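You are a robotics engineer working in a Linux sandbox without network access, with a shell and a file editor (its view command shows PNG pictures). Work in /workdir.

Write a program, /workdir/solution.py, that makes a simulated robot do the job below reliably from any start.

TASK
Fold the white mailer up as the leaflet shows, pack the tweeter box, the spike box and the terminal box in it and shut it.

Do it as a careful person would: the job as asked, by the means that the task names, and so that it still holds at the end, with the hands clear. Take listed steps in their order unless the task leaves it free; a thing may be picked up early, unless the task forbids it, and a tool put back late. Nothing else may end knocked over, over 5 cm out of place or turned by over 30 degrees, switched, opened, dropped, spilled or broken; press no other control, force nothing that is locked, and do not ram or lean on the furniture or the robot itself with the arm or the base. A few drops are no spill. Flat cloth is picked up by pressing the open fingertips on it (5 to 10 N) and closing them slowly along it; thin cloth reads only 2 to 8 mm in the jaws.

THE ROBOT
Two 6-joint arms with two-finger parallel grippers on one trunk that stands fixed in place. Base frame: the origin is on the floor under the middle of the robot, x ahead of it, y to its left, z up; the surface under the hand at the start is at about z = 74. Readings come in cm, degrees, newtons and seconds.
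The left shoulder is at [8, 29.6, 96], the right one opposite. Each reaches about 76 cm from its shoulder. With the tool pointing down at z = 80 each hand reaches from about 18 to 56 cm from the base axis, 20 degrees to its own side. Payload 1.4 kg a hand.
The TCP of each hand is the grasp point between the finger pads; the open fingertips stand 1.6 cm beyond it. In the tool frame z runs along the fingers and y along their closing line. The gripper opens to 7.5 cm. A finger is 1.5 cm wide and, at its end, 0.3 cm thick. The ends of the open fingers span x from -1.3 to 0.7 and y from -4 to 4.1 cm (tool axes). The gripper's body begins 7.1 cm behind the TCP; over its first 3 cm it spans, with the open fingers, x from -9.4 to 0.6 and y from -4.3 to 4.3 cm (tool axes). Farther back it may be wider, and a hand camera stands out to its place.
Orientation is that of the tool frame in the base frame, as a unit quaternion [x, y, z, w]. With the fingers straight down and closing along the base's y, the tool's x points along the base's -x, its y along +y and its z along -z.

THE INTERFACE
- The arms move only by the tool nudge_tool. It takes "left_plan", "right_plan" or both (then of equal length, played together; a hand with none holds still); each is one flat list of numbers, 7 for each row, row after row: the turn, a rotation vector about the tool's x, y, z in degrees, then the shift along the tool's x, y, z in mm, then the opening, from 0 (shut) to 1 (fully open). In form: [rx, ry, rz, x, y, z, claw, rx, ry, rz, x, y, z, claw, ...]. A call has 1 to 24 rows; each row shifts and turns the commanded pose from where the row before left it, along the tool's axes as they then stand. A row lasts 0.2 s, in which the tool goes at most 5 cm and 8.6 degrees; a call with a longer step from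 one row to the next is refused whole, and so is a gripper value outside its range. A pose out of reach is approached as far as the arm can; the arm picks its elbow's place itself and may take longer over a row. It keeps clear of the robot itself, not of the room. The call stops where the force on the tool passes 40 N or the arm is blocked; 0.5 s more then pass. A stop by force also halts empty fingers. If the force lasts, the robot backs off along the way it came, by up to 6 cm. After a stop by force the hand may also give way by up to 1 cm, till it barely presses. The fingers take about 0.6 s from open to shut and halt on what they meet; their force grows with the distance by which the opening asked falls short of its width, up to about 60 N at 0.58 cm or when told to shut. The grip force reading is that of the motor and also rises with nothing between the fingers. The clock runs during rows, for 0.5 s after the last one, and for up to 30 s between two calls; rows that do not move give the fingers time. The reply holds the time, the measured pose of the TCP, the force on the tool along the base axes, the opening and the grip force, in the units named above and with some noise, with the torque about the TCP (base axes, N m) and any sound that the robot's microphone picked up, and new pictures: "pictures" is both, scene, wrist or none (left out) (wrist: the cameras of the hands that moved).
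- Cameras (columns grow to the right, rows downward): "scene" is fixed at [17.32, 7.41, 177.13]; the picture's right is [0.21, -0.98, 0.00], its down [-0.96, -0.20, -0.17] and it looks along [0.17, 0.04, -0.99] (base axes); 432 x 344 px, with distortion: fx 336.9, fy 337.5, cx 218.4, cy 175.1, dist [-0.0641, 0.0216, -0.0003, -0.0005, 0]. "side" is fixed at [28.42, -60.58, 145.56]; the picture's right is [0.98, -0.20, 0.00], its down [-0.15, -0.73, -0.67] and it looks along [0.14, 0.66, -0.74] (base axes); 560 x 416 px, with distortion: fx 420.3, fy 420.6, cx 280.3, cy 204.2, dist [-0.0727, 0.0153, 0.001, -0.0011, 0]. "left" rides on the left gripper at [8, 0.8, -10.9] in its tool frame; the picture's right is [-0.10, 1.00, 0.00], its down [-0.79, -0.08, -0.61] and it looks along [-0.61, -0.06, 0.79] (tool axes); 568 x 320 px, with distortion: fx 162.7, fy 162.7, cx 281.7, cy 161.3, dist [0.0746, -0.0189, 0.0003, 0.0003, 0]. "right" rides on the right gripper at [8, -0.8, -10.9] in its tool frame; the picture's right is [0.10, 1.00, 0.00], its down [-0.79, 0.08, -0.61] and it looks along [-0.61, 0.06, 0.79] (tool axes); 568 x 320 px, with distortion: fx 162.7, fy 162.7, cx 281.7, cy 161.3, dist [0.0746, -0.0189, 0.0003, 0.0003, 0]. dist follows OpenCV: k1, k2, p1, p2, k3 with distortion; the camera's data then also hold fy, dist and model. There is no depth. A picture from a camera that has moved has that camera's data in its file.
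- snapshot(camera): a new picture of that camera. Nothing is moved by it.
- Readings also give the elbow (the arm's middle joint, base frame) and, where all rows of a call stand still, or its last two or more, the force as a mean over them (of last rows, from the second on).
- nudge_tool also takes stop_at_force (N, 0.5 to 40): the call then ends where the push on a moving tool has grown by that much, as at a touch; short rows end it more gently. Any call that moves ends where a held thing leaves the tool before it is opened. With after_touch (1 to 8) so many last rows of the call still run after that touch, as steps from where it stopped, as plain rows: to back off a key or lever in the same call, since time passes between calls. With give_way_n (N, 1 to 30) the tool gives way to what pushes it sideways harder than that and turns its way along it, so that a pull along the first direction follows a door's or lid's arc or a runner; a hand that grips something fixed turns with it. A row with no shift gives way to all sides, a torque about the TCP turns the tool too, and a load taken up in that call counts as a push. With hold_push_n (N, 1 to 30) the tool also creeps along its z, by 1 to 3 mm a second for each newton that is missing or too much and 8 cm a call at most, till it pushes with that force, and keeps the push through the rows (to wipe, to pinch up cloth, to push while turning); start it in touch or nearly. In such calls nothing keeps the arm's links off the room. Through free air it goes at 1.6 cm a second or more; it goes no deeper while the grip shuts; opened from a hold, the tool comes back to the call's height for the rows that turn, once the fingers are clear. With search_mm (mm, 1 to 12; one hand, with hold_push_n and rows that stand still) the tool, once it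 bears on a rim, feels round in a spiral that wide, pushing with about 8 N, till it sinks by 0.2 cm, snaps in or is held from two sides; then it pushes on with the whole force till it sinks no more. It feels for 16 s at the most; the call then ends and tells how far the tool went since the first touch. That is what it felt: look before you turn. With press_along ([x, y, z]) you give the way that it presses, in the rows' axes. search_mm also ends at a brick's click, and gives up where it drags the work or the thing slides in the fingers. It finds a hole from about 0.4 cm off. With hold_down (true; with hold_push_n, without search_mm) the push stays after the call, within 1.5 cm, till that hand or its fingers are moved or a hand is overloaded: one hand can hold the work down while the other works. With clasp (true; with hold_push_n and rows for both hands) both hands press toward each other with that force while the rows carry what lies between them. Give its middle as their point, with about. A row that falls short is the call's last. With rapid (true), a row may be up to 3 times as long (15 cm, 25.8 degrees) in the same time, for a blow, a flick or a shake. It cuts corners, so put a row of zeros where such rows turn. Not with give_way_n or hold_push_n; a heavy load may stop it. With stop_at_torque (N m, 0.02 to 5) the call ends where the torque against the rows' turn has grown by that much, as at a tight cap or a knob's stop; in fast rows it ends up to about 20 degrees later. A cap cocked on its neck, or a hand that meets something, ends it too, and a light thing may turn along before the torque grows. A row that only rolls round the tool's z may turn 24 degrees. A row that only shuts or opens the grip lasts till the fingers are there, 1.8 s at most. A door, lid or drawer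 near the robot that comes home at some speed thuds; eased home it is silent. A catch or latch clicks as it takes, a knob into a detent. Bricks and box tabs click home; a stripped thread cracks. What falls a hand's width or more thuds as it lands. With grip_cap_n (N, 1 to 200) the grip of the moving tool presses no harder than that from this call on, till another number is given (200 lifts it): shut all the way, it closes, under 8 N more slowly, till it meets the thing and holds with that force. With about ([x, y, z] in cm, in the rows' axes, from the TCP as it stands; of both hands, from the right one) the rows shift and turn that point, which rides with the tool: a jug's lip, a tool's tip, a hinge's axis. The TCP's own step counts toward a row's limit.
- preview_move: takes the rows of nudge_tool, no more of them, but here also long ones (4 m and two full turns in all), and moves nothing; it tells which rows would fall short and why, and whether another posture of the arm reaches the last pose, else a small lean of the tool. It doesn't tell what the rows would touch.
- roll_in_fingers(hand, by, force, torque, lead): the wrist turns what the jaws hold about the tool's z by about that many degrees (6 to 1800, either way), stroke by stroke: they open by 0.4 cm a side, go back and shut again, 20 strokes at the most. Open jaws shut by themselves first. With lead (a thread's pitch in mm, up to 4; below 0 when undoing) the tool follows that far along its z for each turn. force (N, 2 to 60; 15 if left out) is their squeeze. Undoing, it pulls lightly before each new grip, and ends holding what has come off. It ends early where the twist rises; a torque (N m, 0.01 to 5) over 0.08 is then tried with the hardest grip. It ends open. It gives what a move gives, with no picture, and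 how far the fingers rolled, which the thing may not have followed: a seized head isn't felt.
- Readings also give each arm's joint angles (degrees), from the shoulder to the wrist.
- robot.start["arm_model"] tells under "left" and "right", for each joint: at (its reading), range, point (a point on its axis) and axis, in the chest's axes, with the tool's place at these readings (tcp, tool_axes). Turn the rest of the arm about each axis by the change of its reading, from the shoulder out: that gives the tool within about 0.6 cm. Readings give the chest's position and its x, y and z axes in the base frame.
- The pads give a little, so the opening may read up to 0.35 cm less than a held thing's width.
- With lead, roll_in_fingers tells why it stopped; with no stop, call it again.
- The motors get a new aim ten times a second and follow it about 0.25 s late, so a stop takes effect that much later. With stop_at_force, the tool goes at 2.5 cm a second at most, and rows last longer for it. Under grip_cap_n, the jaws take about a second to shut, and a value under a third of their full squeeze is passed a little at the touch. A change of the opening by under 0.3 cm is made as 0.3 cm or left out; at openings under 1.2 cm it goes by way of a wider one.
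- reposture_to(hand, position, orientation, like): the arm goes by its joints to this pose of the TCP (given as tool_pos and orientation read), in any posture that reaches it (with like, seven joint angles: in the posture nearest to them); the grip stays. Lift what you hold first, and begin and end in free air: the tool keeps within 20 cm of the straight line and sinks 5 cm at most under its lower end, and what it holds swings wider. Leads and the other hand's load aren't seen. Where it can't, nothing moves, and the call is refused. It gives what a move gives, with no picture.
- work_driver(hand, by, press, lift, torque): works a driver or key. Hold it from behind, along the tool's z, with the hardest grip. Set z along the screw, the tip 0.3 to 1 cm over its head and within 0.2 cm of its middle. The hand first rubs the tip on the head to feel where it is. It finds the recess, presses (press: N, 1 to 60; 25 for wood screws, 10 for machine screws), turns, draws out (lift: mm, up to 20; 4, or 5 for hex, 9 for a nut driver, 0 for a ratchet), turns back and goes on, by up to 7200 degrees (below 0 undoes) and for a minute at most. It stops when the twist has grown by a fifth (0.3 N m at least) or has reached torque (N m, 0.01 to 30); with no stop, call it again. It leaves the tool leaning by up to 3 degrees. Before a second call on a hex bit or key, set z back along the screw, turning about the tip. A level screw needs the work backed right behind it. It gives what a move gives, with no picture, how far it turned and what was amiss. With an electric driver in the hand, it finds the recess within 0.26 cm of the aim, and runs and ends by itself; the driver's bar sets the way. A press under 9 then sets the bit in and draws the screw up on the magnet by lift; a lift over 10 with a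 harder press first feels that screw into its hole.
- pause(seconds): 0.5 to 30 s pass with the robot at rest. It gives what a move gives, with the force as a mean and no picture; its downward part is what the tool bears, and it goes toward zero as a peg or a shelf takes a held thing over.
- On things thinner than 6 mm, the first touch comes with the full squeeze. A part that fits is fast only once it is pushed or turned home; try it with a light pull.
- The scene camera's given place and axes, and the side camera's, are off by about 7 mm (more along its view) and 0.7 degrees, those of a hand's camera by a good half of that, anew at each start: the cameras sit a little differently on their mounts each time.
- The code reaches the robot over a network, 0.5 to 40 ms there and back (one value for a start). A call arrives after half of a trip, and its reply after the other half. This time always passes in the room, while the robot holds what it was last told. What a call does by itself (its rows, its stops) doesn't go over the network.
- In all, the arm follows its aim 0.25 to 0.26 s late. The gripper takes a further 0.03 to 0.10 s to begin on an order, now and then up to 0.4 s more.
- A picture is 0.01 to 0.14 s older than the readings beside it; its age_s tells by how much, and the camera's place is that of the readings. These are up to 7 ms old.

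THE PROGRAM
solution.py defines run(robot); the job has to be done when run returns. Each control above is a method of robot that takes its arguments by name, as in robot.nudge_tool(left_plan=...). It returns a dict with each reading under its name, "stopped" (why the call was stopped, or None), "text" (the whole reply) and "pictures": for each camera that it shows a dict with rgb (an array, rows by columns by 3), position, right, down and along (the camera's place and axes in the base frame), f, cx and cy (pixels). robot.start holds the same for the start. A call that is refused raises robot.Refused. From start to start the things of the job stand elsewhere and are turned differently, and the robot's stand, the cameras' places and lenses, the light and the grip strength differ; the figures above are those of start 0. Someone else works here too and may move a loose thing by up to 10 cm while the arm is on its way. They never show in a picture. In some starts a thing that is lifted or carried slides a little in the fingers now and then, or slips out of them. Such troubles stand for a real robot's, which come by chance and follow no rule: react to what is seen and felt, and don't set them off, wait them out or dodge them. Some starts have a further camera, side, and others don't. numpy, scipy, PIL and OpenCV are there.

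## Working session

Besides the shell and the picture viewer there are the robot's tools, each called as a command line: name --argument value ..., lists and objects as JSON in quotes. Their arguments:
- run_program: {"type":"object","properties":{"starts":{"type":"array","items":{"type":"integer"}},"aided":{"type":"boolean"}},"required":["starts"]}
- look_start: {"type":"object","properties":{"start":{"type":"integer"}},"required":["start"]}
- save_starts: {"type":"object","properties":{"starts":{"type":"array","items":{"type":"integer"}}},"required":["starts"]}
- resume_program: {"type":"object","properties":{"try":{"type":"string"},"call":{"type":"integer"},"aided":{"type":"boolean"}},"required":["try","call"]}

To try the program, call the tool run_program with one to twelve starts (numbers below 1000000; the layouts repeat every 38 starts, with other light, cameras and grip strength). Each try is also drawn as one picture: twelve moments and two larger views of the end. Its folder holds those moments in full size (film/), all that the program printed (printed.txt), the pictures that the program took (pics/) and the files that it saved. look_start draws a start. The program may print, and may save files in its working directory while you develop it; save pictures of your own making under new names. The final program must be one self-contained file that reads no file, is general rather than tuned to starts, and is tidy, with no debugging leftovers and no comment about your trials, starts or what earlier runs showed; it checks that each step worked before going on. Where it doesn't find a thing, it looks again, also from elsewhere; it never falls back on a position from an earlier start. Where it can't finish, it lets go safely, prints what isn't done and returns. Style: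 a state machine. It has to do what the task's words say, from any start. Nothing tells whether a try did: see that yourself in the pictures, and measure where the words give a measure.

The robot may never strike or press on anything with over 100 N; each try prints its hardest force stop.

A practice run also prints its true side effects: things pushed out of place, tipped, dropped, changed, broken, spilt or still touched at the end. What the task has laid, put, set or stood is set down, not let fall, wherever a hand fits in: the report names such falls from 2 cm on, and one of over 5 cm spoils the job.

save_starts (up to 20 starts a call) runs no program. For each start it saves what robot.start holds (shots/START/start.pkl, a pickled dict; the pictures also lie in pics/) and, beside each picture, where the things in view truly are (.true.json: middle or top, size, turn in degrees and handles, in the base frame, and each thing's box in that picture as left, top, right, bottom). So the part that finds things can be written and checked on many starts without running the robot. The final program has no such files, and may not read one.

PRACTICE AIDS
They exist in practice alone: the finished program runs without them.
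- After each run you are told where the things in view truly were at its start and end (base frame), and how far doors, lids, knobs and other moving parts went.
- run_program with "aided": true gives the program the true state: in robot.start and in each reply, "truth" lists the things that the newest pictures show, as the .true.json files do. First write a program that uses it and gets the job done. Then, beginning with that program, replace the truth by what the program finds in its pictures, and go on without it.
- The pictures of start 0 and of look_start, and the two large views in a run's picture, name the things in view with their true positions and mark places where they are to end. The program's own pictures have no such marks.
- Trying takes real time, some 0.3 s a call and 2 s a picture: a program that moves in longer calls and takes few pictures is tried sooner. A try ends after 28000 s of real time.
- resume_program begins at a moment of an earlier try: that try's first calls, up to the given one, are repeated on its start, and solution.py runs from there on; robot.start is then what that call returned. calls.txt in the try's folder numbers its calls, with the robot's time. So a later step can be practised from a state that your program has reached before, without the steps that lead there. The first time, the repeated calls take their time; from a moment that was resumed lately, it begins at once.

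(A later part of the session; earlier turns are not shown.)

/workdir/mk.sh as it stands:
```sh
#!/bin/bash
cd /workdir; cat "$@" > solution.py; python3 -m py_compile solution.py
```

```bash
cd /workdir && cat src/kin.py src/table.py src/goods.py src/eyes.py exp/harness.py
```

```text
import math
import re
from collections import Counter
from contextlib import contextmanager, suppress
from itertools import islice, takewhile
import numpy as np
import cv2
from scipy.optimize import least_squares
from scipy.spatial.transform import Rotation as Rot

X, Y, Z = np.eye(3)
HANDS = ("left", "right")


def unit(v):
    v = np.asarray(v, float)
    return v / np.linalg.norm(v)


def turn(axis, degrees):
    """Rotation matrix about an axis."""
    return cv2.Rodrigues(unit(axis) * math.radians(degrees))[0]


def rotvec(R):
    return Rot.from_matrix(R).as_rotvec()


def frame(R=None, p=None):
    T = np.eye(4)
    if R is not None:
        T[:3, :3] = R
    if p is not None:
        T[:3, 3] = p
    return T


def inverse(T):
    return frame(T[:3, :3].T, -T[:3, :3].T @ T[:3, 3])


def apply(T, points):
    return np.asarray(points, float) @ T[:3, :3].T + T[:3, 3]


def hinge(point, axis, degrees):
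    R = turn(axis, degrees)
    return frame(R, np.asarray(point, float) - R @ np.asarray(point, float))


def twist(x, about=(0, 0, 0)):
    """Small rigid motion: rotation vector x[:3] (radians) about a point, then shift x[3:]."""
    R = cv2.Rodrigues(np.array(x[:3], float))[0]
    return frame(R, np.asarray(about, float) - R @ np.asarray(about, float) + x[3:6])


def blend(A, B, s):
    R = A[:3, :3] @ cv2.Rodrigues(rotvec(A[:3, :3].T @ B[:3, :3]) * s)[0]
    return frame(R, A[:3, 3] + s * (B[:3, 3] - A[:3, 3]))


def gap(A, B):
    """Distance (cm) and angle (degrees) between two poses."""
    cos = (np.trace(A[:3, :3].T @ B[:3, :3]) - 1) / 2
    return np.linalg.norm(A[:3, 3] - B[:3, 3]), math.degrees(math.acos(max(-1.0, min(1.0, cos))))


def aimed(z, x):
    """Tool orientation with the fingers along z and the camera's side toward x."""
    z = unit(z)
    x = unit(np.asarray(x, float) - z * (z @ np.asarray(x, float)))
    return np.column_stack([x, np.cross(z, x), z])


def wrap(degrees):
    return (degrees + 180.0) % 360.0 - 180.0


class Kinematics:
    """Forward and inverse kinematics of one arm, from the model that the robot gives."""
    USED = [0, 1, 3, 4, 5, 6]
    HAND = 13
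    STIFFNESS = np.array([75.0, 75.0, 75.0, 11.0, 11.0, 11.0])

    def __init__(self, model, chest):
        self.at = np.array(model["at"], float)[self.USED]
        self.range = np.array(model["range"], float)[self.USED]
        self.points = apply(chest, np.array(model["point"])[self.USED])
        self.axes = np.array([unit(a) for a in np.array(model["axis"])[self.USED] @ chest[:3, :3].T])
        tool = Rot.from_matrix(np.array(model["tool_axes"]).T).as_matrix()
        self.tool = chest @ frame(tool, model["tcp"])
        p, a = self.points, self.axes
        wrist = p[5] + a[5] * ((p[4] - p[5]) @ a[5])
        self.wrist_in_tool = apply(inverse(self.tool), wrist)
        out = np.cross(a[1], Z)
        self.heading = math.degrees(math.atan2(out[1], out[0]))
        self.shoulder_out = (p[1] - p[0]) @ out
        self.lengths, self.slopes = [], []
        for v in (p[2] - p[1], p[3] - p[2], wrist - p[3]):
            self.lengths.append(math.hypot(v @ out, v[2]))
            self.slopes.append(math.degrees(math.atan2(v[2], v @ out)))
        self.swing_sign = 1.0 if a[4] @ out > 0 else -1.0

    def links(self, q):
        """The motion of each link away from the model's own posture."""
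        T, out = np.eye(4), []
        for point, axis, change in zip(self.points, self.axes, q - self.at):
            T = T @ hinge(point, axis, change)
            out.append(T)
        return out

    def forward(self, q):
        return self.links(q)[-1] @ self.tool

    def loaded(self, T, force, point):
        """The command under which the soft joints let the tool rest at T while it pushes at a point with a force."""
        q = self.solve(T)[0]
        L = self.links(q)
        torque = [np.cross(link[:3, :3] @ axis, point - apply(link, at)) @ force / 100
                  for link, axis, at in zip(L, self.axes, self.points)]
        return self.forward(q + np.degrees(torque / self.STIFFNESS)) @ inverse(L[-1] @ self.tool) @ T

    def spheres(self, T):
        """Centres and radii of spheres that roughly fill the hand (the first HAND of them) and the arm."""
        L, p = self.links(self.solve(T)[0]), self.points
        wrist, swing = apply(T, self.wrist_in_tool), apply(L[3], p[4])
        shoulder, elbow, pitch = apply(L[0], p[1]), apply(L[1], p[2]), apply(L[2], p[3])
        parts = [(apply(T, [[0, 0, 0.6], [-1.2, 0, -1.6], [4, 0, -11.8]]), 1.0),
                 (apply(T, [[-2.4, 0, -4], [8.3, 0, -11.3]]), 2.4),
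                 (apply(T, [[x, y, -7.2] for x in (-7.2, -4.4, -1.6) for y in (-2.2, 2.2)]), 2.3),
                 (apply(T, [[-4.4, 0, -10.5], [-4.4, 0, -13.5]]), 3.0),
                 (np.linspace(wrist, wrist + 1.45 * (swing - wrist), 3), 4.3), (np.linspace(pitch, swing, 3), 4.5),
                 (np.linspace(elbow, pitch, 8), 3.3), (np.linspace(shoulder, elbow, 7), 4.7)]
        return np.vstack([c for c, _ in parts]), np.concatenate([[r] * len(c) for c, r in parts])

    def eased(self, T, margin=3.0):
        """The pose turned about its point by as little as keeps the wrist's joints off their limits."""
        place, x = T[:3, 3] + T[:3, 2], T[:3, 0]
        for _ in range(8):
            q = self.solve(T)[0]
            held = np.r_[q[:3], np.clip(q, self.range[:, 0] + margin, self.range[:, 1] - margin)[3:]]
            if np.abs(held - q).max() < 0.3:
                break
            R = (self.forward(held) @ inverse(self.forward(q)) @ T)[:3, :3]
            R = aimed(R[:, 2], x) if held[5] == q[5] else R
            T, x = frame(R, place - R[:, 2]), R[:, 0]
        return T

    def solve(self, T):
        """Joint angles for a tool pose and their least margin to a limit (degrees; below 0 out of reach)."""
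        wrist = apply(T, self.wrist_in_tool)
        d = wrist - self.points[0]
        heading = math.atan2(d[1], d[0])
        out = np.array([math.cos(heading), math.sin(heading), 0.0])
        side = np.array([-out[1], out[0], 0.0])
        z = T[:3, 2]
        slope = math.atan2(z[2], z @ out)
        if slope > math.pi / 2:
            slope -= 2 * math.pi
        a, b, c = self.lengths
        r = d @ out - self.shoulder_out - c * math.cos(slope)
        h = wrist[2] - self.points[1][2] - c * math.sin(slope)
        reach = math.hypot(r, h)
        spare = a + b - 0.8 - reach
        reach = min(max(reach, 3.0), a + b)
        base = math.atan2(h, r)
        upper = base + math.acos(min(1.0, (a * a + reach * reach - b * b) / (2 * a * reach)))
        fore = base - math.acos(min(1.0, (b * b + reach * reach - a * a) / (2 * b * reach)))
        d1, d2, d3 = (s0 - math.degrees(s) for s0, s in zip(self.slopes, (upper, fore, slope)))
        q = self.at.copy()
        q[0] += wrap(math.degrees(heading) - self.heading) * self.axes[0][2]
        q[1:4] += d1, d2 - d1, d3 - d2
        q[4] = 90.0 + self.swing_sign * math.degrees(math.asin(max(-1.0, min(1.0, z @ side))))
        swing_axis = np.cross(out * math.cos(slope) + Z * math.sin(slope), side)
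        q[5] = math.degrees(math.atan2(-swing_axis @ T[:3, 1], -swing_axis @ T[:3, 0])) * self.swing_sign
        return q, min((q - self.range[:, 0]).min(), (self.range[:, 1] - q).min(), 5 * spare)


CELLS = grid(np.arange(0, 96.0), np.arange(-75, 86.0), TABLE)
COLUMN = 8.5


def cells_under(outlines):
    """Marks the cells of the table that any of the outlines covers."""
    mask = np.zeros(CELLS.shape[:2], np.uint8)
    for outline in outlines:
        cv2.fillPoly(mask, [np.round((outline - CELLS[0, 0])[:, 1::-1] * 16).astype(np.int32)], 1, shift=4)
    return mask > 0


def blank_cells(poses):
    return cells_under(apply(pose, outline) for pose in poses for outline in OUTLINES.values())


def distance_from(mask):
    """For each cell, how far off the nearest marked one is; below 0 inside the marks."""
    outside, inside = (cv2.distanceTransform(m.astype(np.uint8), cv2.DIST_L2, 5) for m in (~mask, mask))
    return np.clip(np.where(mask, 0.5 - inside, outside - 0.5), -99, 99)


def value_at(field, points):
    i, j = (np.clip(np.round(points[..., k] - CELLS[0, 0, k]).astype(int), 0, field.shape[k] - 1) for k in (0, 1))
    return field[i, j]


def run_round(good, start):
    """First and last index of the unbroken run of true values about an index."""
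    bad = np.flatnonzero(~np.r_[False, good, False]) - 1
    return bad[bad < start].max() + 1, bad[bad > start].min() - 1


class Table:
    """The wooden top: its edges, and what stands on it or beside it and must be left alone."""

    def __init__(self, views, blank):
        wood, _, seen = np.sum([view.materials(CELLS) for view in views], 0)
        self.known = (seen > 0) & (distance_from(blank_cells([blank])) > 1.5)
        self.bare = self.known & (wood > 0.45 * seen)
        x, y = CELLS[:, 0, 0], CELLS[0, :, 1]
        middle = (y > -36) & (y < 56)
        rows = self.bare[:, middle].sum(1) >= np.maximum(0.55 * self.known[:, middle].sum(1), 5)
        self.front = x[run_round(rows, np.searchsorted(x, 50))[0]] - 0.5
        middle = (x > self.front + 2) & (x < 62)
        columns = self.bare[middle].sum(0) >= 0.4 * self.known[middle].sum(0)
        self.right, self.left = y[list(run_round(columns, np.searchsorted(y, 0)))] + [-0.5, 0.5]
        self.inside = np.minimum(CELLS[..., 0] - self.front, np.minimum(CELLS[..., 1] - self.right, self.left - CELLS[..., 1]))
        other = cv2.morphologyEx((self.known & ~self.bare & (self.inside > 2)).astype(np.uint8), cv2.MORPH_OPEN, np.ones((3, 3), np.uint8))
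        _, labels, sizes, _ = cv2.connectedComponentsWithStats(other)
        self.standing = (other > 0) & (sizes[labels, cv2.CC_STAT_AREA] > 200) | (CELLS[..., 1] > self.left + 1)
        self.room = distance_from(self.standing | (np.hypot(CELLS[..., 0], CELLS[..., 1]) < COLUMN))


GOODS = {"spike box": (7.5, 4.0, 1.6), "terminal box": (7.0, 4.5, 1.6), "tweeter box": (5.6, 5.6, 1.8)}


def footprint(name, margin=0.0):
    a, b = np.array(GOODS[name][:2]) / 2 + margin
    return np.array([(-a, -b, 0), (a, -b, 0), (a, b, 0), (-a, b, 0)])


def box_colour(view, rgb, name):
    """How far colours are those of a box: red for the spikes, green for the terminals, blue for the tweeter."""
    red, green = view.tint(rgb + 8)
    amount = {"spike box": np.minimum(red - 0.05, -1.5 * green - 0.1), "terminal box": np.minimum(green - 0.12, -red),
              "tweeter box": np.minimum(-red - 0.48, -red - 0.3 - green)}[name]
    return np.clip(amount / 0.3, 0, 1) * (rgb.max(-1) > 25)


def box_match(view, ink, name, poses, height, offsets):
    """For poses (x, y, yaw), how well a box's outline parts its colour from what lies round it."""
    corners, tall = footprint(name), GOODS[name][2]
    rim = np.linspace(corners, np.roll(corners, -1, 0), 8)[1:-1].reshape(-1, 3) @ [1, 1j, 0]
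    outs = np.tile([-1j, 1, 1j, -1], 6)
    spin = np.exp(1j * np.radians(poses[:, 2:]))
    rim, outs = rim * spin + poses[:, :1] + 1j * poses[:, 1:2], outs * spin
    facing = ((complex(*view.pose[:2, 3]) - rim) * outs.conj()).real > 0
    z = np.where(facing, height, height + tall)

    def ink_at(offset):
        p = rim + offset * outs
        return view.sample(view.project(np.stack([p.real, p.imag, z], -1)), ink)

    return np.mean([(ink_at(-offset) - ink_at(offset)).mean(1) for offset in offsets], 0)


def in_sight(view, frames, points):
    """Which points a view shows from above, past the robot and the mailer."""
    seen = view.sees(points) & view.looks_down_on(points)
    seen[seen] = card_on_sight(frames, view.pose[:3, 3], points[seen]) < 0
    return seen


def spot_box(views, frames, name, points, allowed=True):
    """Over a grid of places on the level where a box would lie: where its colour is seen most, and how much of it."""
    raised = points + Z * GOODS[name][2] / 2
    seen = np.array([in_sight(view, frames, raised) for view in views])
    colour = np.array([box_colour(view, view.sample(view.project(raised)), name) for view in views])
    votes = cv2.GaussianBlur((colour * seen).sum(0) / np.maximum(seen.sum(0), 1) * allowed, (0, 0), 2.5 / math.dist(*points[:2, 0]))
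    return raised.reshape(-1, 3)[votes.argmax()], votes.max()


def find_box(views, frames, name, points, allowed=True):
    """Seeks a box over a grid of places on the level where it would lie; gives its pose, or None."""
    height, (centre, amount) = points[0, 0, 2], spot_box(views, frames, name, points, allowed)
    if amount < 0.015:
        return None
    around = centre + grid([-3, 0, 3], [-3, 0, 3], 0)
    worth = [in_sight(view, frames, around).mean() ** 2 * view.focal[0] / np.linalg.norm(view.pose[:3, 3] - centre) for view in views]
    chosen = [(views[k], worth[k]) for k in np.argsort(worth)[::-1][:4] if worth[k] > 0.3 * max(worth)]
    if not chosen:
        return None
    inks = [(0.5 * box_colour(view, view.rgb, name) + 0.5 * view.unlike_wood(view.rgb)).astype(np.float32) for view, _ in chosen]
    best, score = np.array([*centre[:2], 0.0]), 0.0
    for shift, swing, counts, offsets in ((3, 85, (13, 18), (0.3, 0.7)), (0.6, 9, (9, 9), (0.15, 0.3)), (0.15, 2, (5, 7), (0.15, 0.3))):
        steps = np.linspace(-shift, shift, counts[0])
        poses = best + np.stack(np.meshgrid(steps, steps, np.linspace(-swing, swing, counts[1])), -1).reshape(-1, 3)
        scores = sum(w * box_match(view, ink, name, poses, height, offsets) for (view, w), ink in zip(chosen, inks))
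        best, score = poses[scores.argmax()], scores.max() / sum(w for _, w in chosen)
    return shifted(level(*best), z=height - TABLE) if score > 0.2 else None


def mirrored(T, hand):
    """A pose given for the left hand, as it is for this hand."""
    flip = np.diag([1.0, -SIDES[hand], 1.0, 1.0])
    return flip @ T @ flip


def gazing(x, y, z, heading, lean, roll):
    return frame(turn(turn(Z, heading) @ -Y, lean) @ turn(Z, roll) @ aimed(-Z, -X), [x, y, z])


ASIDE = frame(turn(Z, 35) @ aimed(leaning(X, 15), -X), [27, 45, 101])
CALIBRATION_POSES = [gazing(*numbers) for numbers in (
    (42, 22, 84, 150, 15, -30), (51, 18, 87, 45, 25, -30), (36, 27, 84, 30, 50, -135), (32, 23, 87, -90, 0, -135),
    (45, 6, 90, -60, 80, -135), (34, 11, 90, -15, 75, -75), (44, 33, 86, -30, 65, -60), (48, 25, 87, -75, 55, -75),
    (37, 12, 82, -105, 55, -75), (35, 23, 84, -60, 75, 30), (38, 5, 97, -45, 45, 60), (38, 12, 82, -135, 35, 45))]


class Eyes:
    """Takes pictures and knows where the cameras truly are."""

    def __init__(self, rig):
        self.rig = rig
        self.fixed = {camera: View(picture).given for camera, picture in rig.robot.start["pictures"].items() if camera not in HANDS}

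    def look(self, *cameras):
        self.rig.call("pause", seconds=0.5)
        views = []
        for camera in cameras:
            view = View(self.rig.call("snapshot", camera=camera)["pictures"][camera])
            view.camera, view.arms = camera, {hand: (arm.reading, arm.opening) for hand, arm in self.rig.arms.items()}
            views.append(self.place(view))
        return views

    def place(self, view):
        """Gives a view the best known pose of its camera and of the arms."""
        view.blocks, view.spheres = view.blocks[:1], []
        view.pose = self.fixed.get(view.camera)
        for hand, (reading, opening) in view.arms.items():
            arm = self.rig.arms[hand]
            tool = arm.errors.true(reading)
            centres, radii = arm.kin.spheres(tool)
            if hand == view.camera:
                view.pose = arm.errors.camera(reading, view.given)
                view.blocks += [(tool, block) for block in gripper_blocks(opening)]
                centres, radii = centres[arm.kin.HAND:], radii[arm.kin.HAND:]
            view.spheres.append((centres, radii + 1.0))
        view.balance()
        return view

    def calibrate(self, hand_views, fixed_views, blank):
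        """Learns the arms' errors and the cameras' places from views of the flat blank; gives the blank's pose."""
        arms = [arm.errors for arm in self.rig.arms.values()]
        for reaches in ((22, 14, 8, 4, 3), (6, 3, 3)):
            for errors in arms:
                errors.views = []
            for view in hand_views:
                information, share = fit_camera(self.place(view), blank, reaches)
                if share > 0.45:
                    self.rig.arms[view.camera].errors.add_view(view.arms[view.camera][0], view.given, inverse(blank) @ view.pose, information)
            blank, misfit = fit_arms(arms, blank)
        if misfit > 2.0 or min(len(errors.views) for errors in arms) < 6:
            raise Trouble("the hands' views of the blank do not agree")
        for view in fixed_views:
            view.pose = view.given
            fit_camera(view, blank, (16, 8, 4, 3), (0.005, 0.3))
            self.fixed[view.camera] = view.pose
        for view in hand_views + fixed_views:
            self.place(view)
        return blank


import pickle, os, sys, time, io, glob, traceback
np.set_printoptions(precision=2, suppress=True, linewidth=170)
import builtins
say = builtins.print
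def print(*a, file=None, **k):
    if file: return say(*a, file=file)
    with open('out.txt', 'a') as f: say(*a, file=f)
SHORT = lambda n: n[13:].replace(' wall top', ' top').replace('lid wing', 'wing').replace(' wall', '').replace(' flap', '')
TINY = lambda n: n.replace('left ', 'L').replace('right ', 'R').replace(' ear', 'E').replace('front', 'f').replace('back', 'b') if ' ' in n else n
def truth_pose(T):
    A = [(0, 0)]; B = [T['']['centre'][:2]]
    for n in ('front', 'back', 'left outer', 'right outer'):
        if n in T: A.append(PANELS[n][1]); B.append(T[n]['pivot'][:2])
    A = np.array(A, float); B = np.array(B); a = A - A.mean(0); c = B - B.mean(0)
    th = np.degrees(np.arctan2((a[:, 0] * c[:, 1] - a[:, 1] * c[:, 0]).sum(), (a * c).sum())) if len(A) > 2 else T['']['yaw']
    R = turn(Z, th); return frame(R, np.r_[B.mean(0) - R[:2, :2] @ A.mean(0), 74])
def true_now(job, *cams):
    job.rig.truth = {}
    for c in cams or ('scene',): job.rig.call('snapshot', camera=c)
    T = {SHORT(n): t for n, t in job.rig.truth.items() if n.startswith('white mailer')}
    return job.G @ truth_pose(T), {n: t['now'] for n, t in T.items() if 'now' in t}
def xyz(T): return '(%.1f %.1f %.0f)' % (T[0, 3], T[1, 3], yaw_of(T))
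class DevRig(Rig):
    n = 0; t = 0
    def call(s, control, **a):
        r = Rig.call(s, control, **a); s.n += control != 'preview_move' or COUNT_PREVIEWS; s.t = r.get('time_s', s.t)
        if control == 'snapshot':
            s.pics = getattr(s, 'pics', 0) + 1
            for t in r.get('truth') or (): s.truth[t['name']] = t
        if control == 'nudge_tool':
            for l in r['text'].split('\n'):
                if not re.match(r"(time_s|stops so|chest|(left|right)(_| joints allow))", l) or "click" in l: print('  >>%d' % s.n, re.sub(r'approached as far as the arm can|\(1 is at the shoulder\)|\(the readings are.*|; the commanded.*|stopped in |the force on the tool passed its limit at | hand\b|heard: ', '', l)[:130])
        if control == 'preview_move': return r
        with open('log.txt', 'a') as f:
            print(s.n, '%.1f' % s.t, control, {k: v for k, v in a.items() if not k.endswith('_plan')} or '', *('%s tip %s z %s aim %s F %s g %.1f |' % (h[0], s.tip(h).round(1), np.degrees(np.arcsin(s.pose(h)[:2, 2])).round(0), apply(s.aim(h), [0, 0, TIP]).round(1), s.force(h).round(0), s.arms[h].opening) for h in HANDS if h + '_plan' in a), s.watch() if WATCH and control == 'nudge_tool' else '', file=f)
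        return r
    def watch(s):
        T = {}
        for c in WATCH_CAMS:
            s.n += 1
            for t in s.robot.snapshot(camera=c).get('truth') or ():
                if t['name'].startswith('white mailer'): T[SHORT(t['name'])] = t
        o = ' '.join('%s=%.0f' % (TINY(n), T[n]['now']) if n in T else '?' for n in WATCH)
        if '' in T:
            M = inverse(s.work) @ s.G @ truth_pose(T)
            if gap(M, np.eye(4))[0] > .25 or gap(M, np.eye(4))[1] > 1: o += ' M' + xyz(M)
            if T['']['centre'][2] > 74.4: o += ' up%.1f' % (T['']['centre'][2] - 74.15)
        return o
class Pickler(pickle.Pickler):
    def persistent_id(s, o):
        if o is s.robot: return 'robot'
        if isinstance(o, type) and globals().get(o.__name__) is o and o.__module__ == Job.__module__: return o.__name__
class Unpickler(pickle.Unpickler):
    def persistent_load(s, i): return s.robot if i == 'robot' else globals()[i]
def packed_view(v): return {**v.__dict__, 'rgb': cv2.imencode('.png', (v.rgb - 4).astype(np.uint8))[1]}
class DevJob(Job):
    TRIES = 3; G = None; looks = 0; shown = {}
    def __init__(s, robot):
        Job.__init__(s, robot); s.rig.__class__ = DevRig; s.rig.truth = {}
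    def enter(s, name, args):
        for A in s.rig.arms.values(): A.errors.views = []
        with open('ck_%d.pkl' % s.rig.n, 'wb') as f: p = Pickler(f); p.robot = s.rig.robot; p.dump(s)
        s.state = name
        print('#%d %s %s' % (s.rig.n, name, ' '.join(a.split()[0] for a in args if isinstance(a, str))), args[1][0] + ' ' + xyz(args[1][2] @ inverse(args[1][1])) if name == 'park' else '', flush=True)
        if name in STOP_AT or s.rig.n > LAST_CALL: raise GiveUp('stop')
        Job.enter(s, name, args)
    def survey(s):
        Job.survey(s); t = s.plan.table; print('   table', t.front, t.right, t.left, xyz(s.plan.across), xyz(s.pose), list(s.eyes.fixed))
    def look(s):
        s.rig.truth = {}; old = dict(s.boxes); was = set(s.packed); Job.look(s); o = ''
        for n in GOODS:
            t = s.rig.truth.get(n)
            if t and s.G is not None:
                P = s.G @ level(*t['centre'][:2], t['yaw'])
                if n in s.packed:
                    if n not in was: o += ' %s in %s z%.1f' % (n[:2], xyz(inverse(s.pose) @ P), t['centre'][2] - 74)
                elif n not in s.boxes or gap(P, s.boxes[n])[0] > 1: o += ' %s MISSEEN %s true %s' % (n[:2], xyz(s.boxes[n]) if n in s.boxes else None, xyz(P))
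            if n in s.boxes and (n not in old or gap(old[n], s.boxes[n])[0] > 1.2): o += ' %s now %s' % (n[:2], xyz(s.boxes[n]))
        o += ''.join(' %s packed' % n[:2] for n in s.packed - was if n not in s.rig.truth)
        if o: print('  ', o)
    def follow_mailer(s, views, loose, wide):
        T = {SHORT(n): t for n, t in s.rig.truth.items() if n.startswith('white mailer')}; M = None
        true = {n: t['now'] for n, t in T.items() if 'now' in t}
        for n in [n for n in true if 'inner' in n]:
            if n[:-5] + 'top' in true: true[n] = (true[n] + true[n[:-5] + 'top']) / 2
            else: del true[n]
        if '' in T:
            M = truth_pose(T)
            if s.G is None: s.rig.G = s.G = s.pose @ inverse(M)
            M = s.G @ M
        if not wide: pickle.dump(dict(views=[packed_view(v) for v in views], pose=s.pose, folds=s.folds, loose=set(loose), expected=s.expected, state=s.state, M=M, true=true, locked=set(s.locked)), open('look_%03d.pkl' % s.rig.n, 'wb'))
        before = s.pose
        if not Job.follow_mailer(s, views, loose, wide): print('  NOT SEEN', wide); return False
        new = {n: a for n, a in s.folds.items() if abs(a - s.shown.get(n, 0)) > 3.5}; s.shown = {**s.shown, **new}
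        o = ' '.join('%s=%.0f' % (TINY(n), a) for n, a in new.items())
        if gap(before, s.pose)[0] > .5 or gap(before, s.pose)[1] > 1.5: o += ' moved ' + (xyz(inverse(before) @ s.pose) if gap(before, s.pose)[1] < 10 else 'to ' + xyz(s.pose))
        if M is not None:
            if gap(M, s.pose)[0] > .45 or gap(M, s.pose)[1] > 1.3: o += ' POSE ERR ' + xyz(inverse(M) @ s.pose)
            o += ''.join(' ERR %s %.0f/%.0f' % (TINY(n), s.folds[n], true[n]) for n in s.loose if n in true and abs(s.folds[n] - true[n]) > 9)
        if o: print('    ', o)
        return True
def run(robot):
    t0 = time.time()
    if RESUME:
        with open(glob.glob('/workdir/runs/%s/ck_%d.pkl' % RESUME)[0], 'rb') as f: u = Unpickler(f); u.robot = robot; job = u.load()
        job.tries = Counter(); job.rig.G = job.G
        for A in job.rig.arms.values():
            if not hasattr(A, 'lead'): A.command, A.lead, A.lost = A.aim, np.zeros(6), True
        if not hasattr(job, 'expected'):
            job.folds = {n: job.folds[n] for n in FOLDS}; job.expected = {}; job.packed = set(job.packed); job.clicked = set(); job.troubles = job.rig.clicks = 0
            job.loose = {n for n in FOLDS if abs(job.folds[n]) > 3 and not (n.split()[0] in job.locked and 'wing' not in n)}
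        PREPARE(job)
    else: job = DevJob(robot)
    try: MAIN(job); print('DONE'); say('DONE')
    except GiveUp as e: print('GIVE UP', e); say('GIVE UP', e)
    print('t=%.0f real %.0f' % (job.rig.t, time.time() - t0))
WATCH = (); WATCH_CAMS = ('scene',); COUNT_PREVIEWS = True; RESUME = None; STOP_AT = (); LAST_CALL = 1200; PREPARE = lambda job: None; MAIN = lambda job: job.run()
```

```bash
cd /workdir && ./mk.sh src/{kin,calib,mailer,view,outline,track,rig,eyes,table,goods,fold,lid,plan,pack,job}.py && python3 -m pyflakes solution.py; wc solution.py; cat tmp/lg.sh mont.py off.py tmp/v1.py tmp/v2.py
```

```text
  2198  13612 107694 solution.py
#!/bin/bash
# lg.sh RUN_DIR_SUFFIX from to
awk -v a=$2 -v b=$3 '$1>=a && $1<=b' /workdir/runs/$1/log.txt | grep -v 'snapshot\|pause' | sed "s/nudge_tool//; s/{'grip_cap_n': 200}//; s/  */ /g; s/\[ /[/g; s/\. / /g; s/\.\]/]/g; s/ |\$//; s/ \]/]/g" | cut -d' ' -f1,3- | sed 's/ tip / /g'
"""mont.py RUN cam x0,y0,x1,y1|all scale cols [first:last]"""
import sys,glob,cv2,numpy as np,os
d=sorted(glob.glob(f'/workdir/runs/{sys.argv[1]}*'))[-1] if sys.argv[1]!='L' else sorted(glob.glob('/workdir/runs/*'))[-1]
fs=sorted(f for c in sys.argv[2].split(',') for f in (glob.glob(f'{d}/pics/*_{c}.png') if c!='film' else glob.glob(f'{d}/film/*.png')))
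if len(sys.argv)>6:
    a=sys.argv[6]; fs=eval(f'fs[{a}]') if ':' in a else [fs[int(k)] for k in a.split(',')]
sc=float(sys.argv[4]);cols=int(sys.argv[5]);ims=[]
for f in fs:
    im=cv2.imread(f)
    if 'left.' in f or 'right.' in f: im=im[::-1,::-1]
    if sys.argv[3]!='all': x0,y0,x1,y1=map(int,sys.argv[3].split(',')); im=im[y0:y1,x0:x1]
    im=cv2.resize(im,None,fx=sc,fy=sc,interpolation=cv2.INTER_CUBIC); cv2.putText(im,os.path.basename(f)[:-4],(3,14),0,.45,(0,0,255),1); ims.append(im)
H=max(i.shape[0] for i in ims);W=max(i.shape[1] for i in ims)
ims=[np.pad(i,((0,H-i.shape[0]),(0,W-i.shape[1]),(0,0))) for i in ims]
while len(ims)%cols: ims.append(ims[0]*0)
o=np.vstack([np.hstack(ims[k:k+cols]) for k in range(0,len(ims),cols)]); cv2.imwrite('/workdir/tmp/a.png',o); print(d,len(fs),o.shape)
"""offline helpers"""
import sys,time,pickle,glob,os; sys.path[:0]=['/workdir']
import tl
for f in 'kin calib mailer view outline track rig eyes table goods fold lid plan pack job'.split():
    if os.path.exists(f'/workdir/src/{f}.py'): exec(compile(open(f'/workdir/src/{f}.py').read(),f'src/{f}.py','exec'))
np.set_printoptions(precision=2,suppress=True,linewidth=170)
def unpack(d):
    v=View.__new__(View); v.__dict__.update(d); v.rgb=v.rgb.astype(np.float32)+4; v.wood=np.array([.37,.03]); return v
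def setup(st):
    class R: start=tl.start(st)
    g=Rig(R); return g,Eyes(g)
def survey(st,run='078'):
    g,e=setup(st); V=[e.place(unpack(d)) for d in pickle.load(open(f'/workdir/runs/{run}_start{st}/views.pkl','rb'))]
    F=[v for v in V if v.camera not in HANDS]; H=[v for v in V if v.camera in HANDS]
    c=f'/workdir/tmp/cal_{run}_{st}.pkl'
    if os.path.exists(c):
        x,e.fixed,B=pickle.load(open(c,'rb'))
        for h in HANDS: g.arms[h].errors.x=x[h]
        for v in V: e.place(v)
    else:
        B=search_blank(F,(15,65),(-30,35),np.arange(0,360,4)); B=fit_mailer(F[:1],B,{},{},(8,4,3))[0]
        B=e.calibrate(H,F,B); pickle.dump(({h:g.arms[h].errors.x for h in HANDS},e.fixed,B),open(c,'wb'))
    x,y,a=tl.flatpose(tl.truth(st)); M=level(x,y,np.degrees(a))
    return g,e,F,H,B,B@inverse(M)
class Unp(pickle.Unpickler):
    def persistent_load(s,i): return None if i=='robot' else globals().get(i) or globals()[i.replace('Dev','')]
def ck(run,n): return Unp(open(glob.glob(f'/workdir/runs/{run}/ck_{n}.pkl')[0],'rb')).load()
def look(run,n=None):
    d=pickle.load(open(run if n is None else f'/workdir/runs/{run}/look_{n:03d}.pkl','rb'))
    d['views']=[unpack_png(v) for v in d['views']]; return d
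def unpack_png(d):
    v=View.__new__(View); v.__dict__.update(d); v.rgb=cv2.imdecode(v.rgb,1).astype(np.float32)+4; return v
exec(open('/workdir/off.py').read())
run=sys.argv[1]; fs=sorted(glob.glob(f'/workdir/runs/{run}/look_*.pkl'))
if len(sys.argv)==2:
    for f in fs: d=look(f); print(f[-7:-4],d['state'],[v.camera for v in d['views']] if f==fs[0] else '',d['loose'])
    sys.exit()
rows=[]
for n in sys.argv[2:]:
    d=look(run,int(n)); ims=[]
    for v in [v for v in d['views'] if v.camera!='side']:
        im=np.clip(v.rgb-4,0,255).astype(np.uint8)[...,::-1]
        P=np.vstack([apply(F,o) for F,o in zip(placed(d['M'],d['true']),OUTLINES.values())]); p=v.project(P)
        lo=np.clip(p.min(0)-15,0,v.size).astype(int); hi=np.clip(p.max(0)+15,0,v.size).astype(int)
        im=im[lo[1]:hi[1],lo[0]:hi[0]]
        if v.camera in HANDS: im=im[::-1,::-1]
        sc=min(450/im.shape[1],330/im.shape[0]); im=cv2.resize(im,None,fx=sc,fy=sc,interpolation=cv2.INTER_CUBIC)
        cv2.putText(im,f'{n} {v.camera} x{sc:.1f}',(3,14),0,.45,(0,0,255),1)
        ims.append(np.pad(im,((0,332-im.shape[0]),(0,452-im.shape[1]),(0,0))))
    rows.append(np.hstack(ims))
cv2.imwrite('/workdir/tmp/a.png',np.vstack(rows))
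exec(open('/workdir/off.py').read())
rows=[]
for a in sys.argv[1:]:
    run,n=a.split(':'); d=look(run,int(n)); ims=[]
    for v in [v for v in d['views'] if v.camera!='side']:
        t=time.time(); E=EdgeMap(v); t1=time.time(); fr=placed(d['M'],d['true'])[None]; P,b,w=E.lines(fr,slice(None)); print(len(LINES),'%.2f %.4f'%(t1-t,time.time()-t1),E.support(P,b,w,1),E.support(P,b,w,0),w.sum())
        p=E.pixels(P[0]); im=np.clip((E.sharp.max(0)+.2)*280,0,255).astype(np.uint8)
        lo=np.clip(p.min(0)-15,0,v.size).astype(int); hi=np.clip(p.max(0)+15,0,v.size).astype(int)
        im=im[lo[1]:hi[1],lo[0]:hi[0]]; sc=min(620/im.shape[1],460/im.shape[0]); im=cv2.cvtColor(cv2.resize(im,None,fx=sc,fy=sc,interpolation=cv2.INTER_CUBIC),8)
        for q in p[w[0]>0]: cv2.circle(im,tuple(np.round(((q-lo+.5)*sc-.5)*16).astype(int)),20,(0,0,255),-1,16,4)
        if v.camera in HANDS: im=im[::-1,::-1]
        ims.append(np.pad(im,((0,462-im.shape[0]),(0,622-im.shape[1]),(0,0))))
    rows.append(np.hstack(ims))
cv2.imwrite('/workdir/tmp/a.png',np.vstack(rows))
python3.13: No module named pyflakes
```

run_program --starts '[7]'

```text
start 7: the program ran to its end; ended at 926 s after 540 calls; force stops 0; side effects: mailer flap is still touched; picture: runs/092_start7/film.png
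truly, at the start (base frame, cm): white mailer middle [30.6, 6.2, 74.1], turned -103.0 degrees; tweeter box middle [30.4, 35.2, 74.9], turned -170.0 degrees; white mailer inside top [31.0, 6.1, 74.3], turned -103.0 degrees; spike box middle [29.9, -34.7, 74.8], turned 53.0 degrees; terminal box middle [44.1, -20.0, 74.8], turned 127.0 degrees; white mailer right wall top middle [26.5, -11.3, 74.1], turned to 0.0 degrees (shut 90.0, open 0.0); white mailer right outer wall middle [27.4, -7.5, 74.1], turned to -0.0 degrees (shut 90.0, open 0.0); white mailer right back ear middle [36.9, -8.3, 74.1], turned to 0.0 degrees (shut 90.0, open 0.0); white mailer right inner wall middle [25.6, -15.2, 74.1], turned to 0.0 degrees (shut 90.0, open 0.0); white mailer right front ear middle [18.6, -4.0, 74.1], turned to -0.0 degrees (shut 90.0, open 0.0); white mailer left outer wall middle [33.9, 19.8, 74.1], turned to -0.0 degrees (shut 90.0, open 0.0); white mailer right lid wing middle [46.3, -9.8, 74.1], turned to 0.0 degrees (shut 90.0, open 0.0); white mailer left front ear middle [24.4, 20.6, 74.1], turned to -0.0 degrees (shut 90.0, open 0.0); white mailer left wall top middle [34.8, 23.7, 74.1], turned to 0.0 degrees (shut 90.0, open 0.0); white mailer back wall middle [39.9, 3.9, 74.1], turned to -0.0 degrees (shut 90.0, open 0.0); white mailer front wall middle [21.4, 8.4, 74.1], turned to -0.0 degrees (shut 90.0, open 0.0)
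truly, at the end (base frame, cm): white mailer middle [24.0, -14.6, 83.5], turned 178.0 degrees; tweeter box middle [25.9, -17.6, 81.4], turned 85.0 degrees; white mailer inside top [24.1, -15.0, 83.5], turned 178.0 degrees; spike box middle [28.0, -16.7, 77.1], turned -95.0 degrees; terminal box middle [23.6, -16.9, 85.9], turned 85.0 degrees; white mailer tuck flap middle [38.9, -30.3, 91.2], turned to 55.6 degrees (shut 90.0, open 0.0); white mailer right lid wing middle [27.5, -25.7, 98.8], turned to 0.1 degrees (shut 90.0, open 0.0); white mailer lid middle [32.9, -25.8, 88.1], turned to -47.9 degrees (shut 90.0, open 0.0); white mailer back wall middle [26.7, -20.8, 84.9], turned to 89.6 degrees (shut 90.0, open 0.0); white mailer right wall top middle [26.0, -15.2, 95.7], turned to 80.2 degrees (shut 90.0, open 0.0); white mailer left lid wing middle [38.3, -25.9, 77.5], turned to 1.3 degrees (shut 90.0, open 0.0); white mailer right outer wall middle [22.6, -14.8, 94.4], turned to 89.7 degrees (shut 90.0, open 0.0); white mailer left wall top middle [35.0, -15.4, 77.8], turned to 80.7 degrees (shut 90.0, open 0.0); white mailer front wall middle [27.8, -9.0, 85.3], turned to 89.7 degrees (shut 90.0, open 0.0); white mailer left inner wall middle [31.7, -15.1, 76.5], turned to 99.6 degrees (shut 90.0, open 0.0); white mailer left outer wall middle [31.9, -15.1, 75.9], turned to 89.7 degrees (shut 90.0, open 0.0)
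truly, parts that move: white mailer right wall top turns from 90 (shut) to 0 (open) degrees: 0 at the start, -0.6 to 80.8 on the way, 80.2 at the end; white mailer right outer wall turns from 90 (shut) to 0 (open) degrees: -0 at the start, -0.1 to 90.4 on the way, 89.7 at the end; white mailer right back ear turns from 90 (shut) to 0 (open) degrees: 0 at the start, -74 to 156.2 on the way, 89.5 at the end; white mailer right inner wall turns from 90 (shut) to 0 (open) degrees: 0 at the start, 0 to 131.8 on the way, 99 at the end; white mailer right front ear turns from 90 (shut) to 0 (open) degrees: -0 at the start, -73.2 to 153.3 on the way, 89.5 at the end; white mailer left outer wall turns from 90 (shut) to 0 (open) degrees: -0 at the start, -0.1 to 90.4 on the way, 89.7 at the end; white mailer right lid wing turns from 90 (shut) to 0 (open) degrees: 0 at the start, 0 to 0.1 on the way, 0.1 at the end; white mailer left front ear turns from 90 (shut) to 0 (open) degrees: -0 at the start, -73.2 to 154.4 on the way, 89.5 at the end
park: stopped in row 14 (left hand): the held thing left the tool
pack: the tweeter box has moved
bend tuck: stopped in row 3 (right hand): the arm was blocked
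Stopped, because the mailer is not to be seen lying on the table. Not done: shutting the lid.
```

View /workdir/runs/092_start7/film.png

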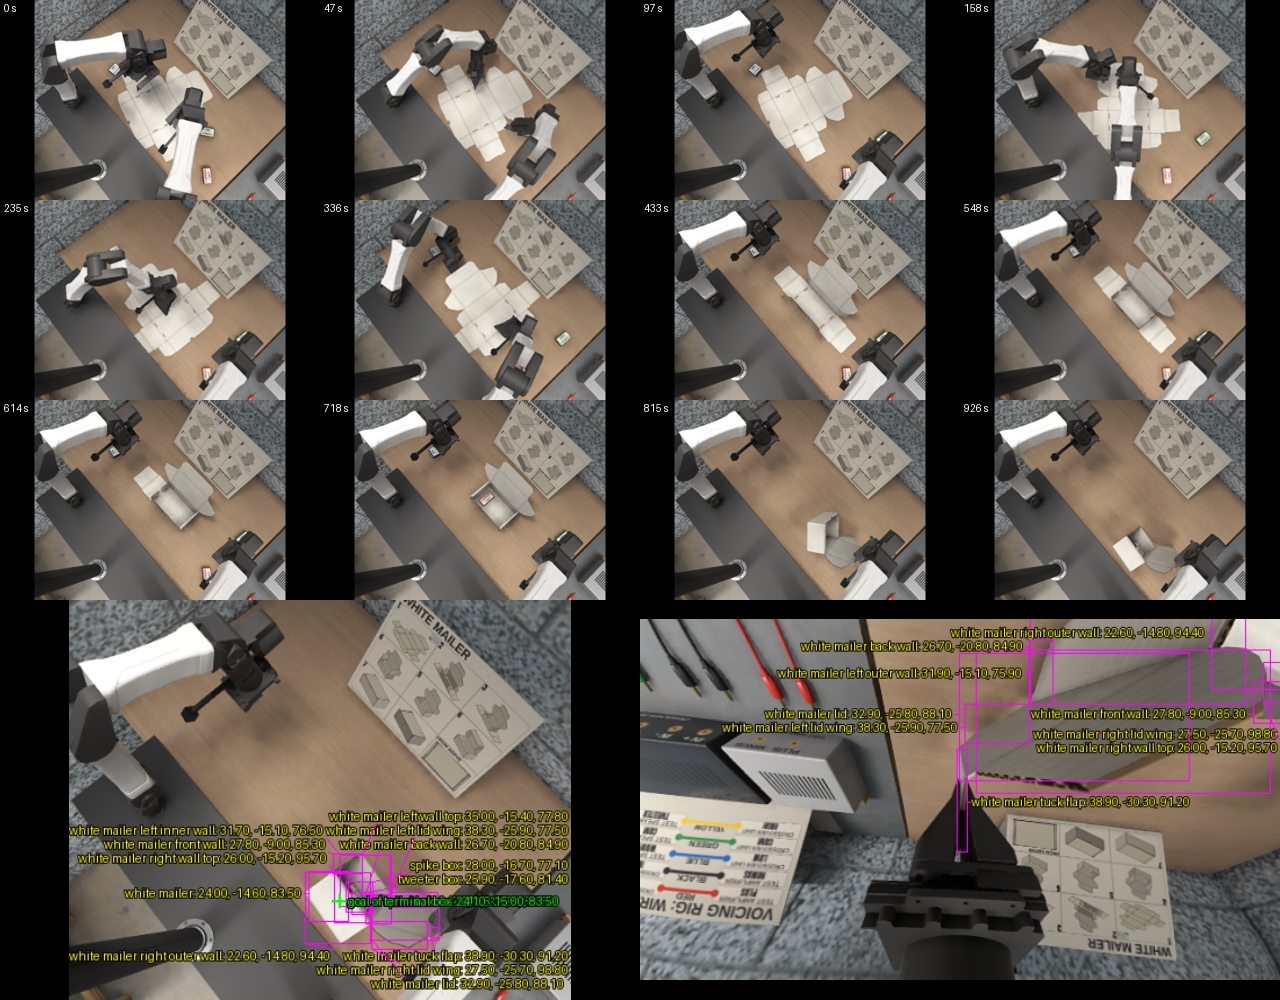

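```bash
cd /workdir/runs/092_start7 && ls && tail -40 calls.txt | cut -c1-250 && ls pics | tail -20
```

```text
calls.txt
film
film.png
pics
printed.txt
solution.py
501 785.4 s nudge_tool
502 787.8 s nudge_tool
503 788.8 s pause
504 788.8 s snapshot
505 788.9 s snapshot
506 788.9 s snapshot
507 789.0 s snapshot
508 795.8 s nudge_tool
509 797.1 s nudge_tool
510 798.5 s nudge_tool
511 802.3 s nudge_tool
512 805.0 s nudge_tool
513 806.6 s nudge_tool
514 812.1 s nudge_tool
515 812.8 s reposture_to
516 813.6 s reposture_to
517 814.6 s pause
518 814.7 s snapshot
519 814.7 s snapshot
520 814.8 s snapshot
521 814.8 s snapshot
522 840.7 s nudge_tool
523 841.7 s pause
524 841.7 s snapshot
525 841.8 s snapshot
526 841.9 s snapshot
527 841.9 s snapshot
528 869.3 s nudge_tool
529 870.4 s pause
530 870.4 s snapshot
531 870.5 s snapshot
532 870.5 s snapshot
533 870.6 s snapshot
534 897.3 s nudge_tool
535 898.4 s pause
536 898.4 s snapshot
537 898.5 s snapshot
538 898.5 s snapshot
539 898.6 s snapshot
540 925.7 s nudge_tool
565_left.json
565_left.png
566_right.json
566_right.png
569_scene.json
569_scene.png
570_side.json
570_side.png
571_left.json
571_left.png
572_right.json
572_right.png
575_scene.json
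575_scene.png
576_side.json
576_side.png
577_left.json
577_left.png
578_right.json
578_right.png
```

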